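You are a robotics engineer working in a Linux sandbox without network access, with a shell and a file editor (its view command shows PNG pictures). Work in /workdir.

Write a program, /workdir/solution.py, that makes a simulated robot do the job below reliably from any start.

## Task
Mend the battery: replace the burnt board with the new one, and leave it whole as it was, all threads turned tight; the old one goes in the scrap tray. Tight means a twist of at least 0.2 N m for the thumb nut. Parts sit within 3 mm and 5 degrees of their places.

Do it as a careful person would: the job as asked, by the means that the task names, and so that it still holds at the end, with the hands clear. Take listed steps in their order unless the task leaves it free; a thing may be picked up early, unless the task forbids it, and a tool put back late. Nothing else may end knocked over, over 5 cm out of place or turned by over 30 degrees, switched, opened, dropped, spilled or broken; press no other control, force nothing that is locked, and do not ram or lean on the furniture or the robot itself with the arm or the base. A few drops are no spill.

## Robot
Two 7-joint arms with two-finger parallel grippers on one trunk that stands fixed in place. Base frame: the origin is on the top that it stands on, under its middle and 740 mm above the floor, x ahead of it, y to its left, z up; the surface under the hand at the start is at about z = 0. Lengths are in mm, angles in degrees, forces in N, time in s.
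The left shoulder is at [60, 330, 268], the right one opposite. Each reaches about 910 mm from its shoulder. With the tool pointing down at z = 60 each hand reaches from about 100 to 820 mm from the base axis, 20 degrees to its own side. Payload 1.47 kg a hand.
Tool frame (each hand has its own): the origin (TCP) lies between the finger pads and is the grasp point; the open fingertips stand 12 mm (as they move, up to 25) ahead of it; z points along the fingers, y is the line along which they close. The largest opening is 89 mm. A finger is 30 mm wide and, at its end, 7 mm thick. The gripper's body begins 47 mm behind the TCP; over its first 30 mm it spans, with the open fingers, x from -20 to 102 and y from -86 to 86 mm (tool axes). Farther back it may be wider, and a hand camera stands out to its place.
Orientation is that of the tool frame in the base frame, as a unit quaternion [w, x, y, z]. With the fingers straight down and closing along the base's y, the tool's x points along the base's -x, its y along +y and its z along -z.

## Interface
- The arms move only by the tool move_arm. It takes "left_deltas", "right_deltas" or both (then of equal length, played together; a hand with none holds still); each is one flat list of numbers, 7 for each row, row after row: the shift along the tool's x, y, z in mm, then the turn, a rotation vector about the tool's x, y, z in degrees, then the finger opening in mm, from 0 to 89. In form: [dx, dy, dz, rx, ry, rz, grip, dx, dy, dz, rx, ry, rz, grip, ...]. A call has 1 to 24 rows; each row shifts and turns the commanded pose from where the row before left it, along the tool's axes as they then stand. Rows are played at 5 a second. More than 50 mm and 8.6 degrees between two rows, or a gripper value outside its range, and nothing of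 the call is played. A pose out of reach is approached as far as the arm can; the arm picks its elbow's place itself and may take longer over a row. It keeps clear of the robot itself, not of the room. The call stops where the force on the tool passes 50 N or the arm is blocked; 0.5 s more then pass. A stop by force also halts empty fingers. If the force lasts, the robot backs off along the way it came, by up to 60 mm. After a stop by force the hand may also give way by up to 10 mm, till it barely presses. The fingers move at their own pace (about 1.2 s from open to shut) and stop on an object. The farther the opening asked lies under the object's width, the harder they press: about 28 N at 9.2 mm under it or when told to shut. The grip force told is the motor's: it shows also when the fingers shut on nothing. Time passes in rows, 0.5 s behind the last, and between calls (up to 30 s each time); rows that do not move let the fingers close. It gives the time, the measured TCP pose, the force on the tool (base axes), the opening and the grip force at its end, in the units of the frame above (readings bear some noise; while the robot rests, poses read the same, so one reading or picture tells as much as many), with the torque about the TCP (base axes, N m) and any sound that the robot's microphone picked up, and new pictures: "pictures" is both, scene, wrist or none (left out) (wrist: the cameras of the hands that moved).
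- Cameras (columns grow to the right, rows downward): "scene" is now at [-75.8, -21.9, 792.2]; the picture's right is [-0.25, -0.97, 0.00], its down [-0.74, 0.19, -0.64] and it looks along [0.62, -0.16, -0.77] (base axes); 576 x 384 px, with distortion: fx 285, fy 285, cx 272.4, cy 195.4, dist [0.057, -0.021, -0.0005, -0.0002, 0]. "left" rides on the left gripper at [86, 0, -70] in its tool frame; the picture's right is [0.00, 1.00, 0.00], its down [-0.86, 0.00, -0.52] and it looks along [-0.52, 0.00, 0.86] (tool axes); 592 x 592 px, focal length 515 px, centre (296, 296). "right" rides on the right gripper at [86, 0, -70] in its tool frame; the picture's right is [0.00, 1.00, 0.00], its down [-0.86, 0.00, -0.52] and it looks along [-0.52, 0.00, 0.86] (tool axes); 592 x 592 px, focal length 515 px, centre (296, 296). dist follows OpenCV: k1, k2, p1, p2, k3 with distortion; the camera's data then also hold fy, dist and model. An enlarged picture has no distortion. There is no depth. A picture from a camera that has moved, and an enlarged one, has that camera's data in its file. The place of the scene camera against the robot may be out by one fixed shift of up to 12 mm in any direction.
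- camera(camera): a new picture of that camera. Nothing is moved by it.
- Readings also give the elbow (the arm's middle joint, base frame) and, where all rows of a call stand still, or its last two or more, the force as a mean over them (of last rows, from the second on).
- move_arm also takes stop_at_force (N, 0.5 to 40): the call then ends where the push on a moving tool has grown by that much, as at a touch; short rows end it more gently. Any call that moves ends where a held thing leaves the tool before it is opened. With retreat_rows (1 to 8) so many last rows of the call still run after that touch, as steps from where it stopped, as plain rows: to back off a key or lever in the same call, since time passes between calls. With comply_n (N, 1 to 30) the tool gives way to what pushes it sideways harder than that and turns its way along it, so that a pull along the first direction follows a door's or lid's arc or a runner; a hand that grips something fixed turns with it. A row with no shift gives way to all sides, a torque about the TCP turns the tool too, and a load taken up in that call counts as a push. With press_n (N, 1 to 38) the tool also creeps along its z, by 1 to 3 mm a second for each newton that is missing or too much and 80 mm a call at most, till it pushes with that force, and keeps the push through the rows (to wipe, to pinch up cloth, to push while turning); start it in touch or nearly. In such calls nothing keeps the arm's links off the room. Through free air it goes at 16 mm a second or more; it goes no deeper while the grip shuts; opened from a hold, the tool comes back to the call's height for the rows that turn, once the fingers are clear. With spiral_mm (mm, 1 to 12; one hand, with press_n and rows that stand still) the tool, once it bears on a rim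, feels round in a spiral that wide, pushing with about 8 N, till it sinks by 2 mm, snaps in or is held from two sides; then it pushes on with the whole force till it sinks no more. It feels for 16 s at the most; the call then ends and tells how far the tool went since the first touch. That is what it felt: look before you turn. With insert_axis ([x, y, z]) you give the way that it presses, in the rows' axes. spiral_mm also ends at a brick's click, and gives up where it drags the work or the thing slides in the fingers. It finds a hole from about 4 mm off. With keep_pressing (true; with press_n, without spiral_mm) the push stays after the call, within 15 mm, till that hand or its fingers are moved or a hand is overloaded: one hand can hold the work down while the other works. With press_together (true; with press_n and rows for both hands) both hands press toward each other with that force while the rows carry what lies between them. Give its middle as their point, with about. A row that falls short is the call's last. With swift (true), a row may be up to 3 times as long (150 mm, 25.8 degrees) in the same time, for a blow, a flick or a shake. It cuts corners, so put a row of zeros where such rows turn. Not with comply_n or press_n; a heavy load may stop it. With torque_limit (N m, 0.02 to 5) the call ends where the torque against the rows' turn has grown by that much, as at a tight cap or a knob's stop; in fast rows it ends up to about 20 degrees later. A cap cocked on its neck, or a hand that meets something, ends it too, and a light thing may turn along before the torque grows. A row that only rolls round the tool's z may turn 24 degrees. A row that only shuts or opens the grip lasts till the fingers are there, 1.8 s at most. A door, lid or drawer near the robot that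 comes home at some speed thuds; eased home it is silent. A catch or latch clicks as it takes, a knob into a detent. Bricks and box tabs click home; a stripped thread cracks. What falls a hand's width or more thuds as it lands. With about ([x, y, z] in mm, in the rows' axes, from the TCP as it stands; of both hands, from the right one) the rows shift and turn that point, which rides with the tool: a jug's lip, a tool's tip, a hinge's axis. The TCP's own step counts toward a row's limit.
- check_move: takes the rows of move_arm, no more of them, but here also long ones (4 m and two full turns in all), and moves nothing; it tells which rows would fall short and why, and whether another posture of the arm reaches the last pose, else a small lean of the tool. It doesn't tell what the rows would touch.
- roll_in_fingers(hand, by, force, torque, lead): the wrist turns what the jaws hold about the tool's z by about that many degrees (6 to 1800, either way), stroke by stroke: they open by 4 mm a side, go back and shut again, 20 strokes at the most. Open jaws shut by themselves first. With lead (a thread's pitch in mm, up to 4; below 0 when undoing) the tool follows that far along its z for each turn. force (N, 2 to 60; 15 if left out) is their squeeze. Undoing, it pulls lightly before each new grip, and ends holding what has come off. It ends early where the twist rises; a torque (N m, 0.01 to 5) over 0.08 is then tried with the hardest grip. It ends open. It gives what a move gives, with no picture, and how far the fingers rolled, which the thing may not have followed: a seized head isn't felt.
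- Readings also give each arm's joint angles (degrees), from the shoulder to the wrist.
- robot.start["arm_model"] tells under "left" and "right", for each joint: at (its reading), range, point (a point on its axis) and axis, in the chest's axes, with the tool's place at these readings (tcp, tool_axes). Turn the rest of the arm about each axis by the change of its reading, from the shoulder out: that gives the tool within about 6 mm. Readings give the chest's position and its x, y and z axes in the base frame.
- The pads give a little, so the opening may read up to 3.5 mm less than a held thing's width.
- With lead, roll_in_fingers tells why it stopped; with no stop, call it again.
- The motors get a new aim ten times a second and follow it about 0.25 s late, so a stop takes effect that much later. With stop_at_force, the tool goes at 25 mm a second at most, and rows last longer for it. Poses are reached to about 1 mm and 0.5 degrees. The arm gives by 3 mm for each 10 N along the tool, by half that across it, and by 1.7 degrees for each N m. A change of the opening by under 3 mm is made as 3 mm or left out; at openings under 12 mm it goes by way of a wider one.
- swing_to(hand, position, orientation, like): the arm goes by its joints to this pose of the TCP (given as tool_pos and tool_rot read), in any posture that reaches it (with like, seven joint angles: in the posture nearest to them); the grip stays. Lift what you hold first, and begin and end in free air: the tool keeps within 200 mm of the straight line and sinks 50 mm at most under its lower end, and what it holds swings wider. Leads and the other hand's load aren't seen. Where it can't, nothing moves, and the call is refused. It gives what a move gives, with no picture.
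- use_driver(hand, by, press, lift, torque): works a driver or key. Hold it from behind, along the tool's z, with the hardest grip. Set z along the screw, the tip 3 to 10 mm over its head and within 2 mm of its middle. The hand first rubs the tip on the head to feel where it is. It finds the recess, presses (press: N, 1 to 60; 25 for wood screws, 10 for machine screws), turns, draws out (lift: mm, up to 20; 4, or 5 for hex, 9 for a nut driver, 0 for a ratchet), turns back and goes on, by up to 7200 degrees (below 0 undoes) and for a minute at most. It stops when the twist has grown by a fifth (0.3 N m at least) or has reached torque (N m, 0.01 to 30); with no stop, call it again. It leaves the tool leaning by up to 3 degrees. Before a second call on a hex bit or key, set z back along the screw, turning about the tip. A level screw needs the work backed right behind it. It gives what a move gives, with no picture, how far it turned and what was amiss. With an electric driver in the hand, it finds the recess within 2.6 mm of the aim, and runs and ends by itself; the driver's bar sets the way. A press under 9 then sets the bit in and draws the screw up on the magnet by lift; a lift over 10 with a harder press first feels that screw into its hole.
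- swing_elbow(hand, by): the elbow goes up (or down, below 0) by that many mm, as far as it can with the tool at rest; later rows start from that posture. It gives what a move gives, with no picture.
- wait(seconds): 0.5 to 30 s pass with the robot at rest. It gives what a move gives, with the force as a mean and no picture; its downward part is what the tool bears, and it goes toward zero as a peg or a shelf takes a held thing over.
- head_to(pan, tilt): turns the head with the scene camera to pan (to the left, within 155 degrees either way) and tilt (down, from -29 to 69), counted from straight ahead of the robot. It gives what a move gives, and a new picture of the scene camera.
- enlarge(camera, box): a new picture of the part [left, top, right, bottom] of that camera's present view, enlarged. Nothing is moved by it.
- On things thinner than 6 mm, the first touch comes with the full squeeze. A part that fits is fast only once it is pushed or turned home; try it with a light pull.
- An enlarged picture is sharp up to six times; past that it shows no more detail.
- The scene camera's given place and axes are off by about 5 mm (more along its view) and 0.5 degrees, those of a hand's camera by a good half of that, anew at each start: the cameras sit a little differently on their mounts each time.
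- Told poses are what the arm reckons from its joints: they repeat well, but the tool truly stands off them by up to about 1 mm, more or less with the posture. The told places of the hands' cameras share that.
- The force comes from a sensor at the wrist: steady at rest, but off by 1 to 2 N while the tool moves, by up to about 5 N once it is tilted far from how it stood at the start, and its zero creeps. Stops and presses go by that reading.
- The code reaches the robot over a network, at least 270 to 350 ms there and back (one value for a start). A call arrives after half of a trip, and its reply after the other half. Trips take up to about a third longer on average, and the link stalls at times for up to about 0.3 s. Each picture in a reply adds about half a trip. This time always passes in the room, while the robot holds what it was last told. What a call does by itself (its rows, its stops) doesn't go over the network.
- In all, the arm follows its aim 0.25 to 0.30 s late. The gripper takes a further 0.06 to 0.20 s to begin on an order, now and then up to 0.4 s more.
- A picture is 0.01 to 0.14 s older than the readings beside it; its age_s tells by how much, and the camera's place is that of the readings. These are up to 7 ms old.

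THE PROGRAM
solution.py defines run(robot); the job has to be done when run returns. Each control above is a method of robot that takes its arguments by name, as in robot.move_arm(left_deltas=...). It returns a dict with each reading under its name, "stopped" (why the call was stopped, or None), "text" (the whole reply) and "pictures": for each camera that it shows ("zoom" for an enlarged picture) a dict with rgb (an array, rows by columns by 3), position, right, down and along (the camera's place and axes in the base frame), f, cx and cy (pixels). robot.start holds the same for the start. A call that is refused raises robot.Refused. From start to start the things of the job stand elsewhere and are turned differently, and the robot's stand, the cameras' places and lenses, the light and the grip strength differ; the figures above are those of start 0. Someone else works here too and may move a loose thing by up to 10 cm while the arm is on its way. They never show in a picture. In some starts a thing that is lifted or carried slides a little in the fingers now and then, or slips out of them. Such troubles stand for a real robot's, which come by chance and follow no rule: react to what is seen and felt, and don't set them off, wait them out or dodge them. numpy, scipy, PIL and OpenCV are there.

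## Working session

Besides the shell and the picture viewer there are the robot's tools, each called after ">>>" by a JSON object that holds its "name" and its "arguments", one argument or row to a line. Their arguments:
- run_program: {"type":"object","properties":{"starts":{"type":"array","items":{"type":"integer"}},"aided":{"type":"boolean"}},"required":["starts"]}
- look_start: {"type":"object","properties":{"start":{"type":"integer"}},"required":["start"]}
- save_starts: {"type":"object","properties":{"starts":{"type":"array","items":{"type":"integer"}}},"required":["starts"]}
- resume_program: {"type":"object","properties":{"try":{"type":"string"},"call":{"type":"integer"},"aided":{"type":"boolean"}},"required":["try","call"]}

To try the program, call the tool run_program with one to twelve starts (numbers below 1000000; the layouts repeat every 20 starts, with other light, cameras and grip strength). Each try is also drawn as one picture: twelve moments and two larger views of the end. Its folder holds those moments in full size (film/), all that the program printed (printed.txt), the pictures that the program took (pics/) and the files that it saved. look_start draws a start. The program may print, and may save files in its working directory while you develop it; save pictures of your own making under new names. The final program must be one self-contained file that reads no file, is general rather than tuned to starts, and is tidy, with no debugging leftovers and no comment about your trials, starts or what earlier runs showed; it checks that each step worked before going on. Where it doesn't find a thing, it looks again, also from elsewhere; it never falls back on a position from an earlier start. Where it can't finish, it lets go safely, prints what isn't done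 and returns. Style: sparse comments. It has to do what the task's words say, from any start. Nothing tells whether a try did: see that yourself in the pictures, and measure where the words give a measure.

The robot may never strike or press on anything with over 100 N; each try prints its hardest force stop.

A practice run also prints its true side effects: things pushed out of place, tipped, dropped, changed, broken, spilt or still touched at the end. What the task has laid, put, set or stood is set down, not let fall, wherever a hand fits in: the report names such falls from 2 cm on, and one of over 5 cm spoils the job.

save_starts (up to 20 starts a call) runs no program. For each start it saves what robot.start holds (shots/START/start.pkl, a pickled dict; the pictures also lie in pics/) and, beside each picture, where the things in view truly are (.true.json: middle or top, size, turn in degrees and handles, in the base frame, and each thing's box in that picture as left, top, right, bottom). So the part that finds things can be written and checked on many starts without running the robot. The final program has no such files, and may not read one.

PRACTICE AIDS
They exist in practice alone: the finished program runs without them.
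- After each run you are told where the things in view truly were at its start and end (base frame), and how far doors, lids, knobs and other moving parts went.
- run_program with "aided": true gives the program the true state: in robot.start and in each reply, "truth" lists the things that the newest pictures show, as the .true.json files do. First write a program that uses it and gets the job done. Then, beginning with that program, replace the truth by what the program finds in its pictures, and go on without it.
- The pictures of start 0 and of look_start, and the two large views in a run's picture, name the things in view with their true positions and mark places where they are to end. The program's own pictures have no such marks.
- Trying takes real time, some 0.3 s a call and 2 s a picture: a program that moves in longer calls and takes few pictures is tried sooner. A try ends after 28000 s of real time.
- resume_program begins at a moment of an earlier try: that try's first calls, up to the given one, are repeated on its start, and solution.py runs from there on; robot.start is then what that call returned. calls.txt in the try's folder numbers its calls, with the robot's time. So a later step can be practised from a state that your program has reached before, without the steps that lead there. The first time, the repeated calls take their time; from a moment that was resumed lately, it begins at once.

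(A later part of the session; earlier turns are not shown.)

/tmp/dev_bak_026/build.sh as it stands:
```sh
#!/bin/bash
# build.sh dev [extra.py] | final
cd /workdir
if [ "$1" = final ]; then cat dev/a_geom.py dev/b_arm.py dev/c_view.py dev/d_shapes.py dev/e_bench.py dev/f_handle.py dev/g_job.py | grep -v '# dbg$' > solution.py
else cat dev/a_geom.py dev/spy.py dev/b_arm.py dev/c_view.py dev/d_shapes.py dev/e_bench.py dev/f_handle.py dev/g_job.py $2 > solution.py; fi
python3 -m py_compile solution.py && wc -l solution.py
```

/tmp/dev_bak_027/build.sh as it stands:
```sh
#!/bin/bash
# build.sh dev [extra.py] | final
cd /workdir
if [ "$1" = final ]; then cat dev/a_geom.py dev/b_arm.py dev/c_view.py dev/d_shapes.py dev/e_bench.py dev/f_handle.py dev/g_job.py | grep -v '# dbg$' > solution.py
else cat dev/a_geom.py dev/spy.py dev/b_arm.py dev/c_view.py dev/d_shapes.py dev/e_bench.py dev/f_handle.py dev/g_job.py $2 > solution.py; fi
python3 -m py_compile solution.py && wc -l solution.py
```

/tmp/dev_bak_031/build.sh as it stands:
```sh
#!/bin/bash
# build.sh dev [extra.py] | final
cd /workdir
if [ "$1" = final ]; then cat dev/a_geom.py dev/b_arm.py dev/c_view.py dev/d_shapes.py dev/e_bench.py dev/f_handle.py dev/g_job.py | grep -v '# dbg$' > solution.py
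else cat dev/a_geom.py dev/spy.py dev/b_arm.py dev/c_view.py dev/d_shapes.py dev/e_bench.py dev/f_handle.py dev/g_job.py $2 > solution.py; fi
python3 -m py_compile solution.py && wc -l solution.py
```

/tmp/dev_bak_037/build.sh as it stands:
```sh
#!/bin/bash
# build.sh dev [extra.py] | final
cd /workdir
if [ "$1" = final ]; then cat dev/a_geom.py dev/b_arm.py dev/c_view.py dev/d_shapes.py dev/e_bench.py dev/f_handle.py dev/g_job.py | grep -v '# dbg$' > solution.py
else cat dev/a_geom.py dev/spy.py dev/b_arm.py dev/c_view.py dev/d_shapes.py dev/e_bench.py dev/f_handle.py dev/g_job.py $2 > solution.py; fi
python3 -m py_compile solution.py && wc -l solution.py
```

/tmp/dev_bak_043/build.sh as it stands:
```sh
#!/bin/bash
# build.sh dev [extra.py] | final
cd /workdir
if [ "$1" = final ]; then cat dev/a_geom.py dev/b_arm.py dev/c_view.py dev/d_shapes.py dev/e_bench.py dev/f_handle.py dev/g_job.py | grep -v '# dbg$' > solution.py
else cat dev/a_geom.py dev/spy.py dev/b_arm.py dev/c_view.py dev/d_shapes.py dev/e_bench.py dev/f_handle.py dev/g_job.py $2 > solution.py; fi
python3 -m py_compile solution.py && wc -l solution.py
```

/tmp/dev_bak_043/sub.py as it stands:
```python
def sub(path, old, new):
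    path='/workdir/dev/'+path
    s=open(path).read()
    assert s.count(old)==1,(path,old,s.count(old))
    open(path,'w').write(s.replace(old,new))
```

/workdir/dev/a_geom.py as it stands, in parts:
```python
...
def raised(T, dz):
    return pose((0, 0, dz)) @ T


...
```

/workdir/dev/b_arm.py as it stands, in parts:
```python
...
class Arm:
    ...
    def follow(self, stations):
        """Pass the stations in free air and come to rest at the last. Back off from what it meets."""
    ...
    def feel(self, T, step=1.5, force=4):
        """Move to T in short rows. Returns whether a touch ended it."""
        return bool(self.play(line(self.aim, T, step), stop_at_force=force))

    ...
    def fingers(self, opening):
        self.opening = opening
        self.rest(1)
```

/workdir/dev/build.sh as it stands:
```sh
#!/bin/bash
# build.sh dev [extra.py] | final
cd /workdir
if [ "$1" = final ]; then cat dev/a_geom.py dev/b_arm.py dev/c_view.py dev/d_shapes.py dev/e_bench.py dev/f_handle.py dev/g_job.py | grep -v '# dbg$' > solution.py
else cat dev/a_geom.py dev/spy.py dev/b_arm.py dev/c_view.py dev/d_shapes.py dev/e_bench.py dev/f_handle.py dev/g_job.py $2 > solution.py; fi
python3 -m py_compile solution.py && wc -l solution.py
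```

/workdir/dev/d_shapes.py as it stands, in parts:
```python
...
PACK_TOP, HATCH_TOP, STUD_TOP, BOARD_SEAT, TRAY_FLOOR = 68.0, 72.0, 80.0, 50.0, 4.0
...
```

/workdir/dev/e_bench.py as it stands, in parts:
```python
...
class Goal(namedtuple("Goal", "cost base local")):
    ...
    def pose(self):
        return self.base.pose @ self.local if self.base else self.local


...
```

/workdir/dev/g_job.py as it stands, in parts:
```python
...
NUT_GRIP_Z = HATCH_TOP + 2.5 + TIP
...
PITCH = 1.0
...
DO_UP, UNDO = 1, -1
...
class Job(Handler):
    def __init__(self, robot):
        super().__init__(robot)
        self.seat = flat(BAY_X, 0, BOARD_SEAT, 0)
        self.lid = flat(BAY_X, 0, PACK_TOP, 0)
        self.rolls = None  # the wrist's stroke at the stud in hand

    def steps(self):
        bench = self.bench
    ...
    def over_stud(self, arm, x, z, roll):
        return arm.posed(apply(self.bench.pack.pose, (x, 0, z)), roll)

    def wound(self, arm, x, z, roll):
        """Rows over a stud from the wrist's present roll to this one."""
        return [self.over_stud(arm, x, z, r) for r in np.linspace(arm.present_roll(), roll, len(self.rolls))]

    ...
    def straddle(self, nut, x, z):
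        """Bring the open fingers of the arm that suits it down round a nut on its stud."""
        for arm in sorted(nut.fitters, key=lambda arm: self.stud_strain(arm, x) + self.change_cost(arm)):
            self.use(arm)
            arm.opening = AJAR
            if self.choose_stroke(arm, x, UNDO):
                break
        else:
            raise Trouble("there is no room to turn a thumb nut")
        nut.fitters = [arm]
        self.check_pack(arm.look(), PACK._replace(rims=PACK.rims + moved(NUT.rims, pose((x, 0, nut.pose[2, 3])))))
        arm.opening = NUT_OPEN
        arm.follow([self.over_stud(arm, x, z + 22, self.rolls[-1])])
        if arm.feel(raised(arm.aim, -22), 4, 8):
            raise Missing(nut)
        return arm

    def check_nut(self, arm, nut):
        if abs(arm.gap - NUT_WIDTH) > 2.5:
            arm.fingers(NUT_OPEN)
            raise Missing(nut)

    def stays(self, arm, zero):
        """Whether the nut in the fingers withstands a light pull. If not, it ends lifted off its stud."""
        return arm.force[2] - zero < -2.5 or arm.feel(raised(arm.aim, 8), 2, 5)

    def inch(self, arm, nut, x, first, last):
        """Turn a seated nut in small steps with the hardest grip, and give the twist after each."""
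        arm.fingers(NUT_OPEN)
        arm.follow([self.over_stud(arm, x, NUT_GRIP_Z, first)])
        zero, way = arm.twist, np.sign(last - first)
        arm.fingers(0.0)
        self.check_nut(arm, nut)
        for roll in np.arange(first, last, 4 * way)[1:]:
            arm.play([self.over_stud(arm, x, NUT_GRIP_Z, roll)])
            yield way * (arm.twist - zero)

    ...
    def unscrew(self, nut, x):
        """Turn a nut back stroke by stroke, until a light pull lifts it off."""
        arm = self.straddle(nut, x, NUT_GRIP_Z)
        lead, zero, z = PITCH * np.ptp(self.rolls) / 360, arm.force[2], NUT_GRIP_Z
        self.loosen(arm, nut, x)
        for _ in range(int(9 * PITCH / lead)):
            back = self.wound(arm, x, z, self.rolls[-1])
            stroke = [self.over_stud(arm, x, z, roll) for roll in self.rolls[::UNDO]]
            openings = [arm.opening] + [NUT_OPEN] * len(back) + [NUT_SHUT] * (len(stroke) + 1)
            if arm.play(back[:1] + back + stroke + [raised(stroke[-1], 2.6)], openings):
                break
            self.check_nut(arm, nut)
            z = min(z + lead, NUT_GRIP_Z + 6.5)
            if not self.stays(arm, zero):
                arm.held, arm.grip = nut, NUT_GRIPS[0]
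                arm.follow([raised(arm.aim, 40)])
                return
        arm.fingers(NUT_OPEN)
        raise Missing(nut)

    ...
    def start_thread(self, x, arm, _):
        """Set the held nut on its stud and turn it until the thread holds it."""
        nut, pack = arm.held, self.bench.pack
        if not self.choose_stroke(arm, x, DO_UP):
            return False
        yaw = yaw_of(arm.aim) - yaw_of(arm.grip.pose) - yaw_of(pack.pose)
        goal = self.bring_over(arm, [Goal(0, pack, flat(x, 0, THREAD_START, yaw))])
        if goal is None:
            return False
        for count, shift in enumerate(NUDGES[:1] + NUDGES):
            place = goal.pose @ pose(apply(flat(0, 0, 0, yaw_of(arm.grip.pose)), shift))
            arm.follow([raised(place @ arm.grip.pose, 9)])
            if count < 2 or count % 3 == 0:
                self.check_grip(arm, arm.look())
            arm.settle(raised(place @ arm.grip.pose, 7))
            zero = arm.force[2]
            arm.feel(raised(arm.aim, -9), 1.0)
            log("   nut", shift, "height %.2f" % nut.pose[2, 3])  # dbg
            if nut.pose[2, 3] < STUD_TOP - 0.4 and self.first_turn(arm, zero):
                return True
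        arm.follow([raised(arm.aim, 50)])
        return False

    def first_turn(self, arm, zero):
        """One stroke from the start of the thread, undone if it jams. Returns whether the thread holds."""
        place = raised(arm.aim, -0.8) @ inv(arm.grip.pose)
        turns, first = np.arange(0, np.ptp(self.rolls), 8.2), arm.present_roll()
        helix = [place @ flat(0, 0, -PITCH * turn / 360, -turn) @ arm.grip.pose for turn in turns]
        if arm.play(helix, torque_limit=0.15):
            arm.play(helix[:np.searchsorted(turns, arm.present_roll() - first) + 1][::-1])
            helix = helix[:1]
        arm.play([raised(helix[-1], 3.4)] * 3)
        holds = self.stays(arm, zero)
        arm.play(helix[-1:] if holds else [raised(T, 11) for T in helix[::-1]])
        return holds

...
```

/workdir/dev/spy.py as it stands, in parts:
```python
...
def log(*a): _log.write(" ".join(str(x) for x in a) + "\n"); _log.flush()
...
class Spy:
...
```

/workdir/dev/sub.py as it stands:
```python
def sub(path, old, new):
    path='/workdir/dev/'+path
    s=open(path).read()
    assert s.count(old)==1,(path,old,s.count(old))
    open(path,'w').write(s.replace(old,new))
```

```bash
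cd /workdir; cat > dev/p11.py <<'EOF'


def run(robot):
    robot = Spy(robot)
    def mv(rows, **k): return robot.move_arm(right_deltas=[float(v) for r in rows for v in r], **k)
    Z0 = [0, 0, 0, 0, 0, 0]
    log("grip higher")
    mv([[0, 0, -5, 0, 0, 0, 36], Z0 + [36]])
    mv([Z0 + [13]], pictures="wrist")
    mv([Z0 + [13]] * 2)
    log("pull")
    r = mv([[0, 0, -2, 0, 0, 0, 13]] * 4, stop_at_force=6)
    mv([Z0 + [13]] * 2)
    if not r["stopped"]:
        mv([[0, 0, -20, 0, 0, 0, 13], Z0 + [13]], pictures="wrist")
        return
    log("turn back while pulling")
    for k in range(8): mv([[0, 0, 0, 0, 0, -4, 13]])
    log("forward")
    mv([Z0 + [36]]); mv([[0, 0, 2.5, 0, 0, 0, 36], Z0 + [13]])
    for k in range(8): mv([[0, 0, 0, 0, 0, 4, 13]])
    log("back again")
    for k in range(16): mv([[0, 0, 0, 0, 0, -4, 13]])
    r = mv([[0, 0, -2, 0, 0, 0, 13]] * 4, stop_at_force=6)
    mv([Z0 + [13]] * 2)
EOF
dev/build.sh dev dev/p11.py
```

```text
1794 solution.py
```

>>> {"name": "resume_program", "arguments": {
  "try": "044_start374",
  "call": 130,
  "aided": true
}}

```text
start 374: the program ran to its end; ended at 339 s after 41 calls; force stops 0; side effects: rp nut2 is still touched; picture: runs/045_start374/film.png
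truly, at the start (base frame, mm): new board middle [186.0, 286.0, 8.0], turned 72.0 degrees; service hatch middle [260.0, 30.0, 79.0], turned -90.0 degrees; thumb nut middle [260.0, 100.0, 79.0], turned -90.0 degrees; thumb nut middle [260.0, -40.0, 79.0], turned -90.0 degrees; scrap top [250.0, -250.0, 4.0], turned -82.0 degrees; leaflet middle [515.0, -17.0, 133.0], turned -105.0 degrees; scooter pack middle [260.0, 60.0, 44.0], turned -90.0 degrees; scrap tray middle [250.0, -250.0, 15.0], turned -82.0 degrees
truly, at the end (base frame, mm): new board middle [186.0, 286.0, 8.0], turned 72.0 degrees; service hatch middle [259.0, 29.0, 79.0], turned -90.0 degrees; thumb nut middle [381.0, 241.0, 8.0], turned -160.0 degrees; thumb nut middle [259.0, -41.0, 93.0], turned 16.0 degrees; scrap top [250.0, -250.0, 4.0], turned -82.0 degrees; scooter pack middle [259.0, 59.0, 44.0], turned -90.0 degrees; scrap tray middle [250.0, -250.0, 15.0], turned -82.0 degrees; leaflet middle [515.0, -17.0, 133.0], turned -105.0 degrees
```

```bash
cd /workdir; cut -c1-230 runs/045_start374/log.txt | sed 's/q\[[^]]*\]//'
```

```text
grip higher
#1 move_ R  t294 n2 g36.0 p[258.7,-41.4,104.8] yaw-63.5 tilt0.3  F[-0.1,0.3,0.0] Mz0.02 gap35.6/0 
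#2 move_ R {'pictures': 'wrist'} t296 n1 g13.0 p[259.7,-41.0,105.1] yaw-63.5 tilt0.1  F[2.1,1.2,-0.3] Mz0.01 gap25.2/28 
#3 move_ R  t297 n2 g13.0 p[259.7,-41.0,105.1] yaw-63.6 tilt0.1  F[2.2,1.1,-0.5] Mz-0.01 gap25.2/28 
pull
#4 move_ R {'stop_at_force': 6} t299 n4 g13.0 p[259.6,-41.0,105.1] yaw-63.6 tilt0.1  F[-0.2,0.0,-0.2] Mz0.02 gap25.2/28 stopped in row 3 (right hand): TOUCH
#5 move_ R  t300 n2 g13.0 p[259.2,-41.0,105.2] yaw-63.6 tilt0.1  F[2.4,0.0,0.1] Mz0.02 gap25.2/28 
      T (thumbn,[259,-41,86],-50,0)
turn back while pulling
#6 move_ R  t301 n1 g13.0 p[259.2,-41.0,105.2] yaw-59.6 tilt0.3  F[3.7,0.0,0.2] Mz0.01 gap25.2/28 
      T (thumbn,[259,-41,86],-46,0)
#7 move_ R  t302 n1 g13.0 p[259.2,-41.0,105.3] yaw-55.5 tilt0.3  F[3.4,0.2,0.1] Mz0.01 gap25.2/28 
      T (thumbn,[259,-41,86],-42,0)
#8 move_ R  t303 n1 g13.0 p[259.2,-41.0,105.4] yaw-51.7 tilt0.4  F[3.8,-0.1,-0.1] Mz0.01 gap25.2/28 
      T (thumbn,[259,-41,86],-38,0)
#9 move_ R  t304 n1 g13.0 p[259.3,-40.9,105.6] yaw-47.6 tilt0.3  F[4.0,0.1,-0.1] Mz0.01 gap25.2/28 
      T (thumbn,[259,-41,86],-34,0)
#10 move_ R  t305 n1 g13.0 p[259.3,-40.8,105.6] yaw-43.6 tilt0.2  F[3.4,-0.1,-0.4] Mz0.02 gap25.2/28 
      T (thumbn,[259,-41,86],-30,0)
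#11 move_ R  t306 n1 g13.0 p[259.2,-40.8,105.1] yaw-39.5 tilt0.4  F[4.0,0.3,-0.1] Mz0.01 gap25.2/28 
      T (thumbn,[259,-41,86],-26,0)
#12 move_ R  t307 n1 g13.0 p[259.3,-40.8,105.2] yaw-35.7 tilt0.3  F[3.9,0.0,-0.3] Mz0.03 gap25.2/28 
      T (thumbn,[259,-41,86],-22,0)
#13 move_ R  t308 n1 g13.0 p[259.3,-40.7,105.4] yaw-31.7 tilt0.4  F[4.0,0.5,0.3] Mz0.01 gap25.2/29 
      T (thumbn,[259,-41,86],-18,1)
forward
#14 move_ R  t310 n1 g36.0 p[258.9,-40.7,104.9] yaw-31.7 tilt0.3  F[0.1,0.0,0.2] Mz0.01 gap35.6/0 
      T (thumbn,[259,-41,85],-16,0)
#15 move_ R  t312 n2 g13.0 p[259.1,-40.6,102.8] yaw-31.7 tilt0.3  F[1.1,1.3,-0.3] Mz0.01 gap25.2/28 
      T (thumbn,[259,-41,86],-16,0)
#16 move_ R  t312 n1 g13.0 p[259.2,-40.7,102.9] yaw-35.4 tilt0.1  F[0.6,2.9,-0.1] Mz0.00 gap25.2/28 
      T (thumbn,[259,-41,86],-20,0)
#17 move_ R  t314 n1 g13.0 p[259.3,-40.8,102.9] yaw-39.5 tilt0.3  F[0.6,2.9,-0.3] Mz0.00 gap25.2/28 
      T (thumbn,[259,-41,86],-24,1)
#18 move_ R  t315 n1 g13.0 p[259.3,-40.8,102.9] yaw-43.4 tilt0.3  F[0.7,2.5,0.2] Mz0.02 gap25.2/28 
      T (thumbn,[259,-41,86],-28,1)
#19 move_ R  t316 n1 g13.0 p[259.4,-40.3,102.8] yaw-47.3 tilt0.1  F[2.0,4.5,0.1] Mz0.02 gap25.2/28 
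      T (thumbn,[259,-41,85],-32,0)
#20 move_ R  t317 n1 g13.0 p[259.4,-40.3,102.8] yaw-51.4 tilt0.3  F[3.9,3.8,-0.2] Mz0.03 gap25.2/28 
      T (thumbn,[259,-41,85],-36,0)
#21 move_ R  t318 n1 g13.0 p[259.4,-40.4,102.8] yaw-55.5 tilt0.3  F[3.4,3.3,-0.3] Mz0.03 gap25.2/28 
      T (thumbn,[259,-41,85],-40,0)
#22 move_ R  t319 n1 g13.0 p[259.5,-40.4,102.8] yaw-59.2 tilt0.3  F[3.7,4.5,-0.5] Mz0.03 gap25.2/28 
      T (thumbn,[259,-41,85],-43,0)
#23 move_ R  t320 n1 g13.0 p[259.5,-40.3,102.8] yaw-63.3 tilt0.3  F[3.3,3.5,-0.1] Mz0.03 gap25.2/28 
      T (thumbn,[259,-41,85],-48,0)
back again
#24 move_ R  t321 n1 g13.0 p[259.5,-40.3,102.8] yaw-59.7 tilt0.1  F[3.0,3.0,-0.3] Mz0.00 gap25.2/28 
      T (thumbn,[259,-41,85],-44,0)
#25 move_ R  t322 n1 g13.0 p[259.5,-40.4,102.8] yaw-55.8 tilt0.3  F[3.4,4.5,0.0] Mz0.00 gap25.2/28 
      T (thumbn,[259,-41,85],-40,0)
#26 move_ R  t323 n1 g13.0 p[259.5,-40.4,102.8] yaw-51.6 tilt0.3  F[3.1,3.4,-0.1] Mz-0.02 gap25.2/28 
      T (thumbn,[259,-41,85],-36,0)
#27 move_ R  t324 n1 g13.0 p[259.1,-40.7,103.0] yaw-47.6 tilt0.3  F[2.6,1.8,-0.1] Mz0.01 gap25.2/28 
      T (thumbn,[259,-41,86],-32,0)
#28 move_ R  t325 n1 g13.0 p[259.3,-40.8,102.9] yaw-43.5 tilt0.3  F[0.9,3.4,0.0] Mz0.01 gap25.2/28 
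      T (thumbn,[259,-41,86],-28,0)
#29 move_ R  t326 n1 g13.0 p[259.1,-40.8,103.1] yaw-39.6 tilt0.3  F[2.5,2.6,-0.2] Mz0.02 gap25.2/28 
      T (thumbn,[259,-41,86],-24,0)
#30 move_ R  t327 n1 g13.0 p[259.2,-40.9,102.9] yaw-35.6 tilt0.4  F[0.4,3.0,-0.1] Mz0.00 gap25.2/28 
      T (thumbn,[259,-41,86],-20,0)
#31 move_ R  t328 n1 g13.0 p[259.3,-40.8,102.8] yaw-31.6 tilt0.2  F[0.8,0.3,-0.1] Mz0.01 gap25.2/28 
      T (thumbn,[259,-41,85],-16,0)
#32 move_ R  t329 n1 g13.0 p[259.3,-40.8,102.9] yaw-27.4 tilt0.2  F[0.3,0.5,0.0] Mz0.02 gap25.2/28 
      T (thumbn,[259,-41,86],-12,0)
#33 move_ R  t330 n1 g13.0 p[259.2,-40.9,103.0] yaw-23.8 tilt0.3  F[1.1,2.1,-0.2] Mz0.01 gap25.2/28 
      T (thumbn,[259,-41,86],-8,0)
#34 move_ R  t331 n1 g13.0 p[259.1,-40.8,102.9] yaw-19.6 tilt0.1  F[0.7,1.1,0.4] Mz0.01 gap25.2/28 
      T (thumbn,[259,-41,86],-4,0)
#35 move_ R  t332 n1 g13.0 p[259.2,-40.8,102.9] yaw-15.5 tilt0.1  F[0.5,0.1,0.2] Mz0.00 gap25.2/28 
      T (thumbn,[259,-41,86],0,0)
#36 move_ R  t333 n1 g13.0 p[259.2,-40.8,102.9] yaw-11.6 tilt0.1  F[0.2,-0.4,0.4] Mz0.00 gap25.2/28 
      T (thumbn,[259,-41,86],4,0)
#37 move_ R  t334 n1 g13.0 p[259.2,-40.8,102.9] yaw-7.6 tilt0.1  F[0.6,0.1,-0.1] Mz0.01 gap25.2/28 
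      T (thumbn,[259,-41,86],8,0)
#38 move_ R  t335 n1 g13.0 p[259.2,-40.8,102.8] yaw-3.4 tilt0.2  F[-0.1,-0.4,0.0] Mz0.00 gap25.2/28 
      T (thumbn,[259,-41,86],12,0)
#39 move_ R  t336 n1 g13.0 p[259.1,-40.8,102.8] yaw0.5 tilt0.1  F[-0.3,-0.2,0.3] Mz0.01 gap25.2/28 
      T (thumbn,[259,-41,85],16,0)
#40 move_ R {'stop_at_force': 6} t338 n4 g13.0 p[258.7,-41.5,110.6] yaw0.5 tilt0.1  F[-0.1,-0.2,-1.2] Mz0.01 gap25.2/28 
      T (thumbn,[259,-41,93],16,0)
#41 move_ R  t339 n2 g13.0 p[258.8,-41.5,110.4] yaw0.5 tilt0.1  F[-0.3,-0.3,-1.2] Mz0.01 gap25.2/28 
```

```bash
cd /workdir; cat > dev/p11.py <<'EOF'


def run(robot):
    robot = Spy(robot)
    def mv(rows, **k): return robot.move_arm(right_deltas=[float(v) for r in rows for v in r], **k)
    Z0 = [0, 0, 0, 0, 0, 0]
    log("as before")
    mv([Z0 + [0]])
    for k in range(5): mv([[0, 0, 0, 0, 0, -4, 0]])
    log("regrip higher, no pull")
    mv([Z0 + [36]]); mv([[0, 0, -5, 0, 0, 0, 36], Z0 + [36]]); mv([Z0 + [0]])
    for k in range(5): mv([[0, 0, 0, 0, 0, -4, 0]])
    log("regrip low, pull")
    mv([Z0 + [36]]); mv([[0, 0, 5, 0, 0, 0, 36], Z0 + [36]]); mv([Z0 + [0]])
    r = mv([[0, 0, -2, 0, 0, 0, 0]] * 4, stop_at_force=5)
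    for k in range(5): mv([[0, 0, 0, 0, 0, -4, 0]])
    r = mv([[0, 0, -2, 0, 0, 0, 0]] * 4, stop_at_force=5)
EOF
dev/build.sh dev dev/p11.py
```

```text
1786 solution.py
```

>>> {"name": "resume_program", "arguments": {
  "try": "044_start374",
  "call": 130,
  "aided": true
}}

```text
start 374: the program ran to its end; ended at 323 s after 24 calls; force stops 0; side effects: rp nut2 is still touched; picture: runs/046_start374/film.png
truly, at the start (base frame, mm): new board middle [186.0, 286.0, 8.0], turned 72.0 degrees; service hatch middle [260.0, 30.0, 79.0], turned -90.0 degrees; thumb nut middle [260.0, 100.0, 79.0], turned -90.0 degrees; thumb nut middle [260.0, -40.0, 79.0], turned -90.0 degrees; scrap top [250.0, -250.0, 4.0], turned -82.0 degrees; leaflet middle [515.0, -17.0, 133.0], turned -105.0 degrees; scooter pack middle [260.0, 60.0, 44.0], turned -90.0 degrees; scrap tray middle [250.0, -250.0, 15.0], turned -82.0 degrees
truly, at the end (base frame, mm): new board middle [186.0, 286.0, 8.0], turned 72.0 degrees; service hatch middle [259.0, 29.0, 79.0], turned -90.0 degrees; thumb nut middle [381.0, 241.0, 8.0], turned -160.0 degrees; thumb nut middle [259.0, -41.0, 93.0], turned -30.0 degrees; scrap top [250.0, -250.0, 4.0], turned -82.0 degrees; scooter pack middle [259.0, 59.0, 44.0], turned -90.0 degrees; scrap tray middle [250.0, -250.0, 15.0], turned -82.0 degrees; leaflet middle [515.0, -17.0, 133.0], turned -105.0 degrees
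```

```bash
cd /workdir; cut -c1-230 runs/046_start374/log.txt | sed 's/q\[[^]]*\]//'
```

```text
as before
#1 move_ R  t295 n1 g0.0 p[259.6,-41.1,100.1] yaw-63.5 tilt0.1  F[2.2,1.2,0.2] Mz0.00 gap25.2/27 
#2 move_ R  t296 n1 g0.0 p[259.7,-41.3,100.1] yaw-60.5 tilt0.1  F[3.3,0.8,0.1] Mz-0.38 gap25.2/28 
      T (thumbn,[259,-41,85],-49,0)
#3 move_ R  t297 n1 g0.0 p[259.7,-41.2,100.1] yaw-56.3 tilt0.2  F[2.7,1.4,0.3] Mz-0.30 gap25.6/28 
#4 move_ R  t298 n1 g0.0 p[259.5,-41.0,100.1] yaw-52.3 tilt0.3  F[2.4,0.9,0.1] Mz-0.25 gap25.6/28 
#5 move_ R  t299 n1 g0.0 p[260.0,-41.4,100.2] yaw-48.2 tilt0.4  F[3.9,1.5,0.1] Mz-0.17 gap25.6/28 
#6 move_ R  t300 n1 g0.0 p[259.6,-41.0,100.2] yaw-43.9 tilt0.2  F[2.7,1.7,0.1] Mz-0.15 gap25.6/28 
regrip higher, no pull
#7 move_ R  t301 n1 g36.0 p[258.5,-41.7,100.0] yaw-43.4 tilt0.3  F[0.0,0.1,0.0] Mz0.02 gap35.6/0 
#8 move_ R  t302 n2 g36.0 p[258.2,-41.2,105.3] yaw-43.4 tilt0.3  F[-0.3,0.0,0.0] Mz0.02 gap35.6/0 
#9 move_ R  t304 n1 g0.0 p[259.0,-40.7,105.7] yaw-43.4 tilt0.4  F[1.7,2.0,0.3] Mz0.02 gap25.6/28 
#10 move_ R  t305 n1 g0.0 p[259.5,-41.1,105.7] yaw-39.6 tilt0.3  F[3.4,1.9,0.8] Mz-0.07 gap25.6/28 
#11 move_ R  t306 n1 g0.0 p[259.9,-40.8,105.8] yaw-35.9 tilt0.2  F[2.7,-0.4,2.7] Mz-0.10 gap25.2/28 
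#12 move_ R  t307 n1 g0.0 p[259.7,-40.8,105.8] yaw-32.2 tilt0.3  F[3.0,2.5,1.2] Mz-0.33 gap25.2/28 
#13 move_ R  t308 n1 g0.0 p[260.0,-40.8,105.7] yaw-28.1 tilt0.1  F[2.8,0.5,2.1] Mz-0.30 gap25.6/27 
#14 move_ R  t309 n1 g0.0 p[259.4,-40.6,105.7] yaw-24.0 tilt0.3  F[3.2,2.6,1.5] Mz-0.27 gap26.0/27 
regrip low, pull
#15 move_ R  t312 n1 g36.0 p[259.4,-40.6,105.6] yaw-24.0 tilt0.3  F[0.2,0.0,0.1] Mz0.01 gap36.0/0 
#16 move_ R  t313 n2 g36.0 p[258.5,-41.5,99.4] yaw-23.5 tilt0.3  F[0.0,-0.1,0.2] Mz0.01 gap36.0/0 
#17 move_ R  t314 n1 g0.0 p[259.0,-40.6,99.9] yaw-23.5 tilt0.4  F[1.6,2.3,-0.1] Mz0.01 gap25.6/28 
#18 move_ R {'stop_at_force': 5} t316 n4 g0.0 p[259.0,-40.7,99.9] yaw-23.5 tilt0.1  F[0.4,-0.4,0.0] Mz0.02 gap25.6/28 stopped in row 2 (right hand): TOUCH
#19 move_ R  t317 n1 g0.0 p[259.0,-41.1,100.1] yaw-19.5 tilt0.3  F[0.1,2.6,-0.3] Mz0.03 gap25.6/28 
      T (thumbn,[259,-41,86],-45,0)
#20 move_ R  t318 n1 g0.0 p[259.1,-41.0,99.9] yaw-15.5 tilt0.2  F[0.1,0.4,-0.3] Mz0.01 gap25.6/28 
      T (thumbn,[259,-41,85],-41,0)
#21 move_ R  t319 n1 g0.0 p[259.1,-41.1,99.9] yaw-11.6 tilt0.4  F[0.3,0.6,-0.4] Mz0.01 gap25.6/28 
      T (thumbn,[259,-41,85],-37,0)
#22 move_ R  t320 n1 g0.0 p[259.0,-41.1,99.9] yaw-7.6 tilt0.3  F[0.1,0.4,0.1] Mz0.01 gap25.6/28 
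      T (thumbn,[259,-41,85],-33,0)
#23 move_ R  t321 n1 g0.0 p[259.0,-41.1,99.9] yaw-3.7 tilt0.3  F[-0.1,-0.3,0.3] Mz0.02 gap25.6/28 
      T (thumbn,[259,-41,85],-30,0)
#24 move_ R {'stop_at_force': 5} t323 n4 g0.0 p[258.7,-41.6,107.6] yaw-3.8 tilt0.3  F[0.2,0.1,-0.8] Mz0.01 gap25.6/28 
      T (thumbn,[259,-41,93],-30,0)
```

```bash
cd /workdir/dev; cat > /tmp/ed.py <<'EOF'
from sub import sub
f = "g_job.py"
sub(f, """        self.rolls = None  # the wrist's stroke at the stud in hand
""", """        self.rolls = None  # the wrist's stroke at the stud in hand
        self.slack = 0.0  # the upward force that is read in free air above that stud
""")
sub(f, """        arm.follow([self.over_stud(arm, x, z + 22, self.rolls[-1])])
        if arm.feel""", """        arm.follow([self.over_stud(arm, x, z + 22, self.rolls[-1])])
        self.slack = arm.force[2]
        if arm.feel""")
sub(f, """    def stays(self, arm, zero):""", """    def stays(self, arm):""")
sub(f, """        return arm.force[2] - zero < -2.5 or""", """        return self.slack - arm.force[2] > 2.5 or""")
sub(f, """        arm.follow([self.over_stud(arm, x, NUT_GRIP_Z, first)])
        zero, way = arm.twist, np.sign(last - first)
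        arm.fingers(0.0)
        self.check_nut(arm, nut)
""", """        arm.follow(self.wound(arm, x, NUT_GRIP_Z, first))
        zero, way = arm.twist, np.sign(last - first)
        arm.fingers(0.0)
        self.check_nut(arm, nut)
        if way == UNDO:  # a nut that has dropped onto its stud catches there until it is pulled
            arm.feel(raised(arm.aim, 6), 2, 5)
""")
sub(f, """        lead, zero, z = PITCH * np.ptp(self.rolls) / 360, arm.force[2], NUT_GRIP_Z
""", """        lead, z = PITCH * np.ptp(self.rolls) / 360, NUT_GRIP_Z + np.clip(nut.pose[2, 3] - HATCH_TOP, 0, 6)
""")
sub(f, """            if not self.stays(arm, zero):""", """            if not self.stays(arm):""")
sub(f, """            zero = arm.force[2]
            arm.feel(raised(arm.aim, -9), 1.0)""", """            self.slack = arm.force[2]
            arm.feel(raised(arm.aim, -9), 1.0)""")
sub(f, """self.first_turn(arm, zero):""", """self.first_turn(arm):""")
sub(f, """    def first_turn(self, arm, zero):""", """    def first_turn(self, arm):""")
sub(f, """        holds = self.stays(arm, zero)""", """        holds = self.stays(arm)""")
sub(f, '''"""Turn a seated nut in small steps''', '''"""Turn a nut in small steps''')
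EOF
python3 /tmp/ed.py 2>&1 || (cp /tmp/ed.py ./ed_tmp.py && python3 ed_tmp.py; rm ed_tmp.py); grep -n "zero\|slack" g_job.py; cd ..; dev/build.sh dev
```

```text
Traceback (most recent call last):
  File "/tmp/ed.py", line 1, in <module>
    from sub import sub
ModuleNotFoundError: No module named 'sub'
21:        self.slack = 0.0  # the upward force that is read in free air above that stud
155:        self.slack = arm.force[2]
167:        return self.slack - arm.force[2] > 2.5 or arm.feel(raised(arm.aim, 8), 2, 5)
173:        zero, way = arm.twist, np.sign(last - first)
180:            yield way * (arm.twist - zero)
258:            self.slack = arm.force[2]
1773 solution.py
```

>>> {"name": "run_program", "arguments": {
  "starts": [374,347,380,381,382,383,384,385,386,387,388,389],
  "aided": true
}}

```text
start 374: the program ran to its end; ended at 802 s after 385 calls; force stops 0; side effects: none; picture: runs/047_start374/film.png
truly, at the start (base frame, mm): new board middle [186.0, 286.0, 8.0], turned 72.0 degrees; service hatch middle [260.0, 30.0, 79.0], turned -90.0 degrees; thumb nut middle [260.0, 100.0, 79.0], turned -90.0 degrees; thumb nut middle [260.0, -40.0, 79.0], turned -90.0 degrees; scrap top [250.0, -250.0, 4.0], turned -82.0 degrees; leaflet middle [515.0, -17.0, 133.0], turned -105.0 degrees; scooter pack middle [260.0, 60.0, 44.0], turned -90.0 degrees; scrap tray middle [250.0, -250.0, 15.0], turned -82.0 degrees
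truly, at the end (base frame, mm): service hatch middle [260.0, 30.0, 78.0], turned -90.0 degrees; thumb nut middle [259.0, 99.0, 79.0], turned -24.0 degrees; thumb nut middle [259.0, -41.0, 79.0], turned 173.0 degrees; burnt board middle [252.0, -256.0, 12.0], turned -82.0 degrees; scrap top [250.0, -250.0, 4.0], turned -82.0 degrees; scooter pack middle [259.0, 59.0, 44.0], turned -90.0 degrees; leaflet middle [515.0, -17.0, 133.0], turned -105.0 degrees; scrap tray middle [250.0, -250.0, 15.0], turned -82.0 degrees
The new board is in, the pack is closed with both nuts tight, and the burnt board is in the tray.

start 347: the program ran to its end; ended at 1156 s after 565 calls; force stops 0; side effects: none; picture: runs/047_start347/film.png
truly, at the start (base frame, mm): new board middle [197.0, 135.0, 8.0], turned 133.0 degrees; service hatch middle [260.0, -120.0, 79.0], turned -90.0 degrees; thumb nut middle [260.0, -50.0, 79.0], turned -90.0 degrees; thumb nut middle [260.0, -190.0, 79.0], turned -90.0 degrees; scrap top [214.0, -356.0, 4.0], turned -96.0 degrees; leaflet middle [509.0, -139.0, 133.0], turned -82.0 degrees; scrap tray middle [214.0, -356.0, 15.0], turned -96.0 degrees; scooter pack middle [260.0, -90.0, 44.0], turned -90.0 degrees
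truly, at the end (base frame, mm): new board middle [257.0, 134.0, 8.0], turned 75.0 degrees; service hatch middle [319.0, 240.0, 11.0], turned 0.0 degrees; thumb nut middle [160.0, -120.0, 8.0], turned 68.0 degrees; thumb nut middle [319.0, 140.0, 8.0], turned -107.0 degrees; burnt board middle [215.0, -356.0, 12.0], turned -96.0 degrees; scrap top [214.0, -356.0, 4.0], turned -96.0 degrees; scooter pack middle [260.0, -89.0, 44.0], turned -90.0 degrees
Stopped: the new board doesn't stay in the fingers or doesn't go to its place. Not done: fit the new board; fit the hatch; screw a thumb nut on tight; screw a thumb nut on tight; check the closed pack.

start 380: the program ran to its end; ended at 738 s after 364 calls; force stops 0; side effects: none; picture: runs/047_start380/film.png
truly, at the start (base frame, mm): new board middle [386.0, -210.0, 8.0], turned 16.0 degrees; service hatch middle [570.0, -40.0, 79.0], turned 0.0 degrees; thumb nut middle [500.0, -40.0, 79.0], turned 0.0 degrees; thumb nut middle [640.0, -40.0, 79.0], turned 0.0 degrees; scrap top [873.0, -109.0, 4.0], turned 27.0 degrees; scooter pack middle [540.0, -40.0, 44.0], turned 0.0 degrees; leaflet middle [661.0, 206.0, 133.0], turned -16.0 degrees
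truly, at the end (base frame, mm): service hatch middle [569.0, -40.0, 78.0], turned 0.0 degrees; thumb nut middle [499.0, -40.0, 79.0], turned 16.0 degrees; thumb nut middle [639.0, -40.0, 79.0], turned 25.0 degrees; burnt board middle [873.0, -109.0, 12.0], turned 26.0 degrees; scrap top [873.0, -109.0, 4.0], turned 27.0 degrees; scooter pack middle [539.0, -40.0, 44.0], turned 0.0 degrees; leaflet middle [661.0, 206.0, 133.0], turned -16.0 degrees; scrap tray middle [873.0, -109.0, 15.0], turned 27.0 degrees
The new board is in, the pack is closed with both nuts tight, and the burnt board is in the tray.

start 381: the program ran to its end; ended at 903 s after 439 calls; force stops 0; side effects: none; picture: runs/047_start381/film.png
truly, at the start (base frame, mm): new board middle [249.0, 224.0, 8.0], turned -23.0 degrees; service hatch middle [160.0, -20.0, 79.0], turned -90.0 degrees; thumb nut middle [160.0, 50.0, 79.0], turned -90.0 degrees; thumb nut middle [160.0, -90.0, 79.0], turned -90.0 degrees; scrap top [226.0, -312.0, 4.0], turned -69.0 degrees; leaflet middle [458.0, 0.0, 133.0], turned -83.0 degrees; scrap tray middle [226.0, -312.0, 15.0], turned -69.0 degrees; scooter pack middle [160.0, 10.0, 44.0], turned -90.0 degrees
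truly, at the end (base frame, mm): service hatch middle [160.0, -21.0, 78.0], turned -90.0 degrees; thumb nut middle [160.0, 49.0, 79.0], turned -71.0 degrees; thumb nut middle [160.0, -91.0, 79.0], turned -80.0 degrees; burnt board middle [228.0, -316.0, 12.0], turned -69.0 degrees; scrap top [226.0, -312.0, 4.0], turned -69.0 degrees; scooter pack middle [160.0, 9.0, 44.0], turned -90.0 degrees; leaflet middle [458.0, 0.0, 133.0], turned -83.0 degrees; scrap tray middle [226.0, -312.0, 15.0], turned -69.0 degrees
The new board is in, the pack is closed with both nuts tight, and the burnt board is in the tray.

start 382: the program ran to its end; ended at 825 s after 452 calls; force stops 0; side effects: none; picture: runs/047_start382/film.png
truly, at the start (base frame, mm): new board middle [170.0, 247.0, 8.0], turned 87.0 degrees; service hatch middle [260.0, -70.0, 79.0], turned -90.0 degrees; thumb nut middle [260.0, 0.0, 79.0], turned -90.0 degrees; thumb nut middle [260.0, -140.0, 79.0], turned -90.0 degrees; scrap top [327.0, -346.0, 4.0], turned -123.0 degrees; leaflet middle [555.0, -210.0, 133.0], turned -84.0 degrees; scrap tray middle [327.0, -346.0, 15.0], turned -123.0 degrees; scooter pack middle [260.0, -40.0, 44.0], turned -90.0 degrees
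truly, at the end (base frame, mm): service hatch middle [260.0, -70.0, 78.0], turned -90.0 degrees; thumb nut middle [260.0, -1.0, 79.0], turned -59.0 degrees; thumb nut middle [260.0, -141.0, 79.0], turned -76.0 degrees; burnt board middle [328.0, -346.0, 12.0], turned 57.0 degrees; scrap top [327.0, -346.0, 4.0], turned -123.0 degrees; scooter pack middle [260.0, -41.0, 44.0], turned -90.0 degrees; leaflet middle [555.0, -210.0, 133.0], turned -84.0 degrees; scrap tray middle [327.0, -346.0, 15.0], turned -123.0 degrees
The new board is in, the pack is closed with both nuts tight, and the burnt board is in the tray.

start 383: the program ran to its end; ended at 932 s after 491 calls; force stops 0; side effects: none; picture: runs/047_start383/film.png
truly, at the start (base frame, mm): new board middle [197.0, 228.0, 8.0], turned 42.0 degrees; service hatch middle [260.0, -70.0, 79.0], turned -90.0 degrees; thumb nut middle [260.0, 0.0, 79.0], turned -90.0 degrees; thumb nut middle [260.0, -140.0, 79.0], turned -90.0 degrees; scooter pack middle [260.0, -40.0, 44.0], turned -90.0 degrees; leaflet middle [554.0, -131.0, 133.0], turned -102.0 degrees; scrap tray middle [223.0, -388.0, 15.0], turned -104.0 degrees
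truly, at the end (base frame, mm): service hatch middle [259.0, -70.0, 78.0], turned -90.0 degrees; thumb nut middle [259.0, -1.0, 79.0], turned -99.0 degrees; thumb nut middle [259.0, -141.0, 79.0], turned -15.0 degrees; burnt board middle [222.0, -389.0, 12.0], turned -104.0 degrees; scrap top [223.0, -388.0, 4.0], turned -104.0 degrees; scooter pack middle [259.0, -41.0, 44.0], turned -90.0 degrees; leaflet middle [554.0, -131.0, 133.0], turned -102.0 degrees; scrap tray middle [223.0, -388.0, 15.0], turned -104.0 degrees
The new board is in, the pack is closed with both nuts tight, and the burnt board is in the tray.

start 384: the program ran to its end; ended at 781 s after 368 calls; force stops 0; side effects: none; picture: runs/047_start384/film.png
truly, at the start (base frame, mm): new board middle [43.0, 207.0, 8.0], turned -151.0 degrees; service hatch middle [260.0, -20.0, 79.0], turned -90.0 degrees; thumb nut middle [260.0, 50.0, 79.0], turned -90.0 degrees; thumb nut middle [260.0, -90.0, 79.0], turned -90.0 degrees; scrap top [268.0, -262.0, 4.0], turned -79.0 degrees; leaflet middle [565.0, -12.0, 133.0], turned -78.0 degrees; scooter pack middle [260.0, 10.0, 44.0], turned -90.0 degrees; scrap tray middle [268.0, -262.0, 15.0], turned -79.0 degrees
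truly, at the end (base frame, mm): new board middle [259.0, -21.0, 58.0], turned -90.0 degrees; service hatch middle [260.0, -20.0, 78.0], turned -90.0 degrees; thumb nut middle [260.0, 50.0, 79.0], turned -78.0 degrees; thumb nut middle [260.0, -90.0, 79.0], turned -72.0 degrees; burnt board middle [268.0, -262.0, 12.0], turned -79.0 degrees; scrap top [268.0, -262.0, 4.0], turned -79.0 degrees; scooter pack middle [260.0, 10.0, 44.0], turned -90.0 degrees; leaflet middle [565.0, -12.0, 133.0], turned -78.0 degrees; scrap tray middle [268.0, -262.0, 15.0], turned -79.0 degrees
The new board is in, the pack is closed with both nuts tight, and the burnt board is in the tray.

start 385: the program ran to its end; ended at 738 s after 366 calls; force stops 0; side effects: none; picture: runs/047_start385/film.png
truly, at the start (base frame, mm): new board middle [282.0, -103.0, 8.0], turned 54.0 degrees; service hatch middle [570.0, -40.0, 79.0], turned 0.0 degrees; thumb nut middle [500.0, -40.0, 79.0], turned 0.0 degrees; thumb nut middle [640.0, -40.0, 79.0], turned 0.0 degrees; scrap top [875.0, -126.0, 4.0], turned -29.0 degrees; scooter pack middle [540.0, -40.0, 44.0], turned 0.0 degrees; leaflet middle [679.0, 201.0, 133.0], turned 17.0 degrees
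truly, at the end (base frame, mm): new board middle [569.0, -41.0, 58.0], turned 0.0 degrees; service hatch middle [569.0, -41.0, 78.0], turned 0.0 degrees; thumb nut middle [499.0, -40.0, 79.0], turned 5.0 degrees; thumb nut middle [639.0, -40.0, 79.0], turned 19.0 degrees; burnt board middle [861.0, -118.0, 12.0], turned -9.0 degrees; scrap top [875.0, -126.0, 4.0], turned -29.0 degrees; scooter pack middle [539.0, -40.0, 44.0], turned 0.0 degrees; leaflet middle [679.0, 201.0, 133.0], turned 17.0 degrees; scrap tray middle [875.0, -126.0, 15.0], turned -29.0 degrees
The new board is in, the pack is closed with both nuts tight, and the burnt board is in the tray.

start 386: the program ran to its end; ended at 812 s after 433 calls; force stops 0; side effects: none; picture: runs/047_start386/film.png
truly, at the start (base frame, mm): new board middle [835.0, 110.0, 8.0], turned 108.0 degrees; service hatch middle [530.0, 40.0, 79.0], turned -180.0 degrees; thumb nut middle [600.0, 40.0, 79.0], turned -180.0 degrees; thumb nut middle [460.0, 40.0, 79.0], turned -180.0 degrees; scrap top [250.0, 99.0, 4.0], turned -146.0 degrees; scrap tray middle [250.0, 99.0, 15.0], turned -146.0 degrees; leaflet middle [604.0, -224.0, 133.0], turned -160.0 degrees; scooter pack middle [560.0, 40.0, 44.0], turned -180.0 degrees
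truly, at the end (base frame, mm): service hatch middle [531.0, 40.0, 78.0], turned -180.0 degrees; thumb nut middle [600.0, 40.0, 79.0], turned -130.0 degrees; thumb nut middle [460.0, 40.0, 79.0], turned -129.0 degrees; burnt board middle [251.0, 99.0, 12.0], turned 34.0 degrees; scrap top [250.0, 99.0, 4.0], turned -146.0 degrees; scooter pack middle [560.0, 40.0, 44.0], turned -180.0 degrees; leaflet middle [604.0, -224.0, 133.0], turned -160.0 degrees; scrap tray middle [250.0, 99.0, 15.0], turned -146.0 degrees
The new board is in, the pack is closed with both nuts tight, and the burnt board is in the tray.

start 387: the program ran to its end; ended at 991 s after 525 calls; force stops 0; side effects: none; picture: runs/047_start387/film.png
truly, at the start (base frame, mm): new board middle [197.0, 135.0, 8.0], turned 133.0 degrees; service hatch middle [260.0, -120.0, 79.0], turned -90.0 degrees; thumb nut middle [260.0, -50.0, 79.0], turned -90.0 degrees; thumb nut middle [260.0, -190.0, 79.0], turned -90.0 degrees; scrap top [214.0, -356.0, 4.0], turned -96.0 degrees; leaflet middle [509.0, -139.0, 133.0], turned -82.0 degrees; scooter pack middle [260.0, -90.0, 44.0], turned -90.0 degrees; scrap tray middle [214.0, -356.0, 15.0], turned -96.0 degrees
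truly, at the end (base frame, mm): service hatch middle [260.0, -119.0, 78.0], turned -90.0 degrees; thumb nut middle [260.0, -49.0, 79.0], turned -71.0 degrees; thumb nut middle [260.0, -189.0, 79.0], turned -69.0 degrees; burnt board middle [226.0, -334.0, 12.0], turned -96.0 degrees; scrap top [214.0, -356.0, 4.0], turned -96.0 degrees; scooter pack middle [260.0, -89.0, 44.0], turned -90.0 degrees; leaflet middle [509.0, -139.0, 133.0], turned -82.0 degrees; scrap tray middle [214.0, -356.0, 15.0], turned -96.0 degrees
The new board is in, the pack is closed with both nuts tight, and the burnt board is in the tray.

start 388: the program ran to its end; ended at 792 s after 377 calls; force stops 0; side effects: none; picture: runs/047_start388/film.png
truly, at the start (base frame, mm): new board middle [276.0, 194.0, 8.0], turned -26.0 degrees; service hatch middle [260.0, -70.0, 79.0], turned -90.0 degrees; thumb nut middle [260.0, 0.0, 79.0], turned -90.0 degrees; thumb nut middle [260.0, -140.0, 79.0], turned -90.0 degrees; scrap top [252.0, -303.0, 4.0], turned -108.0 degrees; leaflet middle [518.0, -229.0, 133.0], turned -79.0 degrees; scooter pack middle [260.0, -40.0, 44.0], turned -90.0 degrees; scrap tray middle [252.0, -303.0, 15.0], turned -108.0 degrees
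truly, at the end (base frame, mm): service hatch middle [259.0, -69.0, 78.0], turned -90.0 degrees; thumb nut middle [259.0, 0.0, 79.0], turned -88.0 degrees; thumb nut middle [259.0, -140.0, 79.0], turned -73.0 degrees; burnt board middle [252.0, -305.0, 12.0], turned -108.0 degrees; scrap top [252.0, -303.0, 4.0], turned -108.0 degrees; scooter pack middle [259.0, -40.0, 44.0], turned -90.0 degrees; scrap tray middle [252.0, -303.0, 15.0], turned -108.0 degrees; leaflet middle [518.0, -229.0, 133.0], turned -79.0 degrees
The new board is in, the pack is closed with both nuts tight, and the burnt board is in the tray.

start 389: the program ran to its end; ended at 700 s after 346 calls; force stops 0; side effects: none; picture: runs/047_start389/film.png
truly, at the start (base frame, mm): new board middle [242.0, -164.0, 8.0], turned -152.0 degrees; service hatch middle [570.0, -40.0, 79.0], turned 0.0 degrees; thumb nut middle [500.0, -40.0, 79.0], turned 0.0 degrees; thumb nut middle [640.0, -40.0, 79.0], turned 0.0 degrees; scrap top [806.0, -163.0, 4.0], turned 32.0 degrees; scooter pack middle [540.0, -40.0, 44.0], turned 0.0 degrees
truly, at the end (base frame, mm): service hatch middle [571.0, -40.0, 78.0], turned 0.0 degrees; thumb nut middle [500.0, -40.0, 79.0], turned 18.0 degrees; thumb nut middle [640.0, -40.0, 79.0], turned 26.0 degrees; burnt board middle [806.0, -165.0, 12.0], turned 32.0 degrees; scrap top [806.0, -163.0, 4.0], turned 32.0 degrees; scooter pack middle [540.0, -40.0, 44.0], turned 0.0 degrees; leaflet middle [742.0, 205.0, 133.0], turned 1.0 degrees; scrap tray middle [806.0, -163.0, 15.0], turned 32.0 degrees
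The new board is in, the pack is closed with both nuts tight, and the burnt board is in the tray.
```

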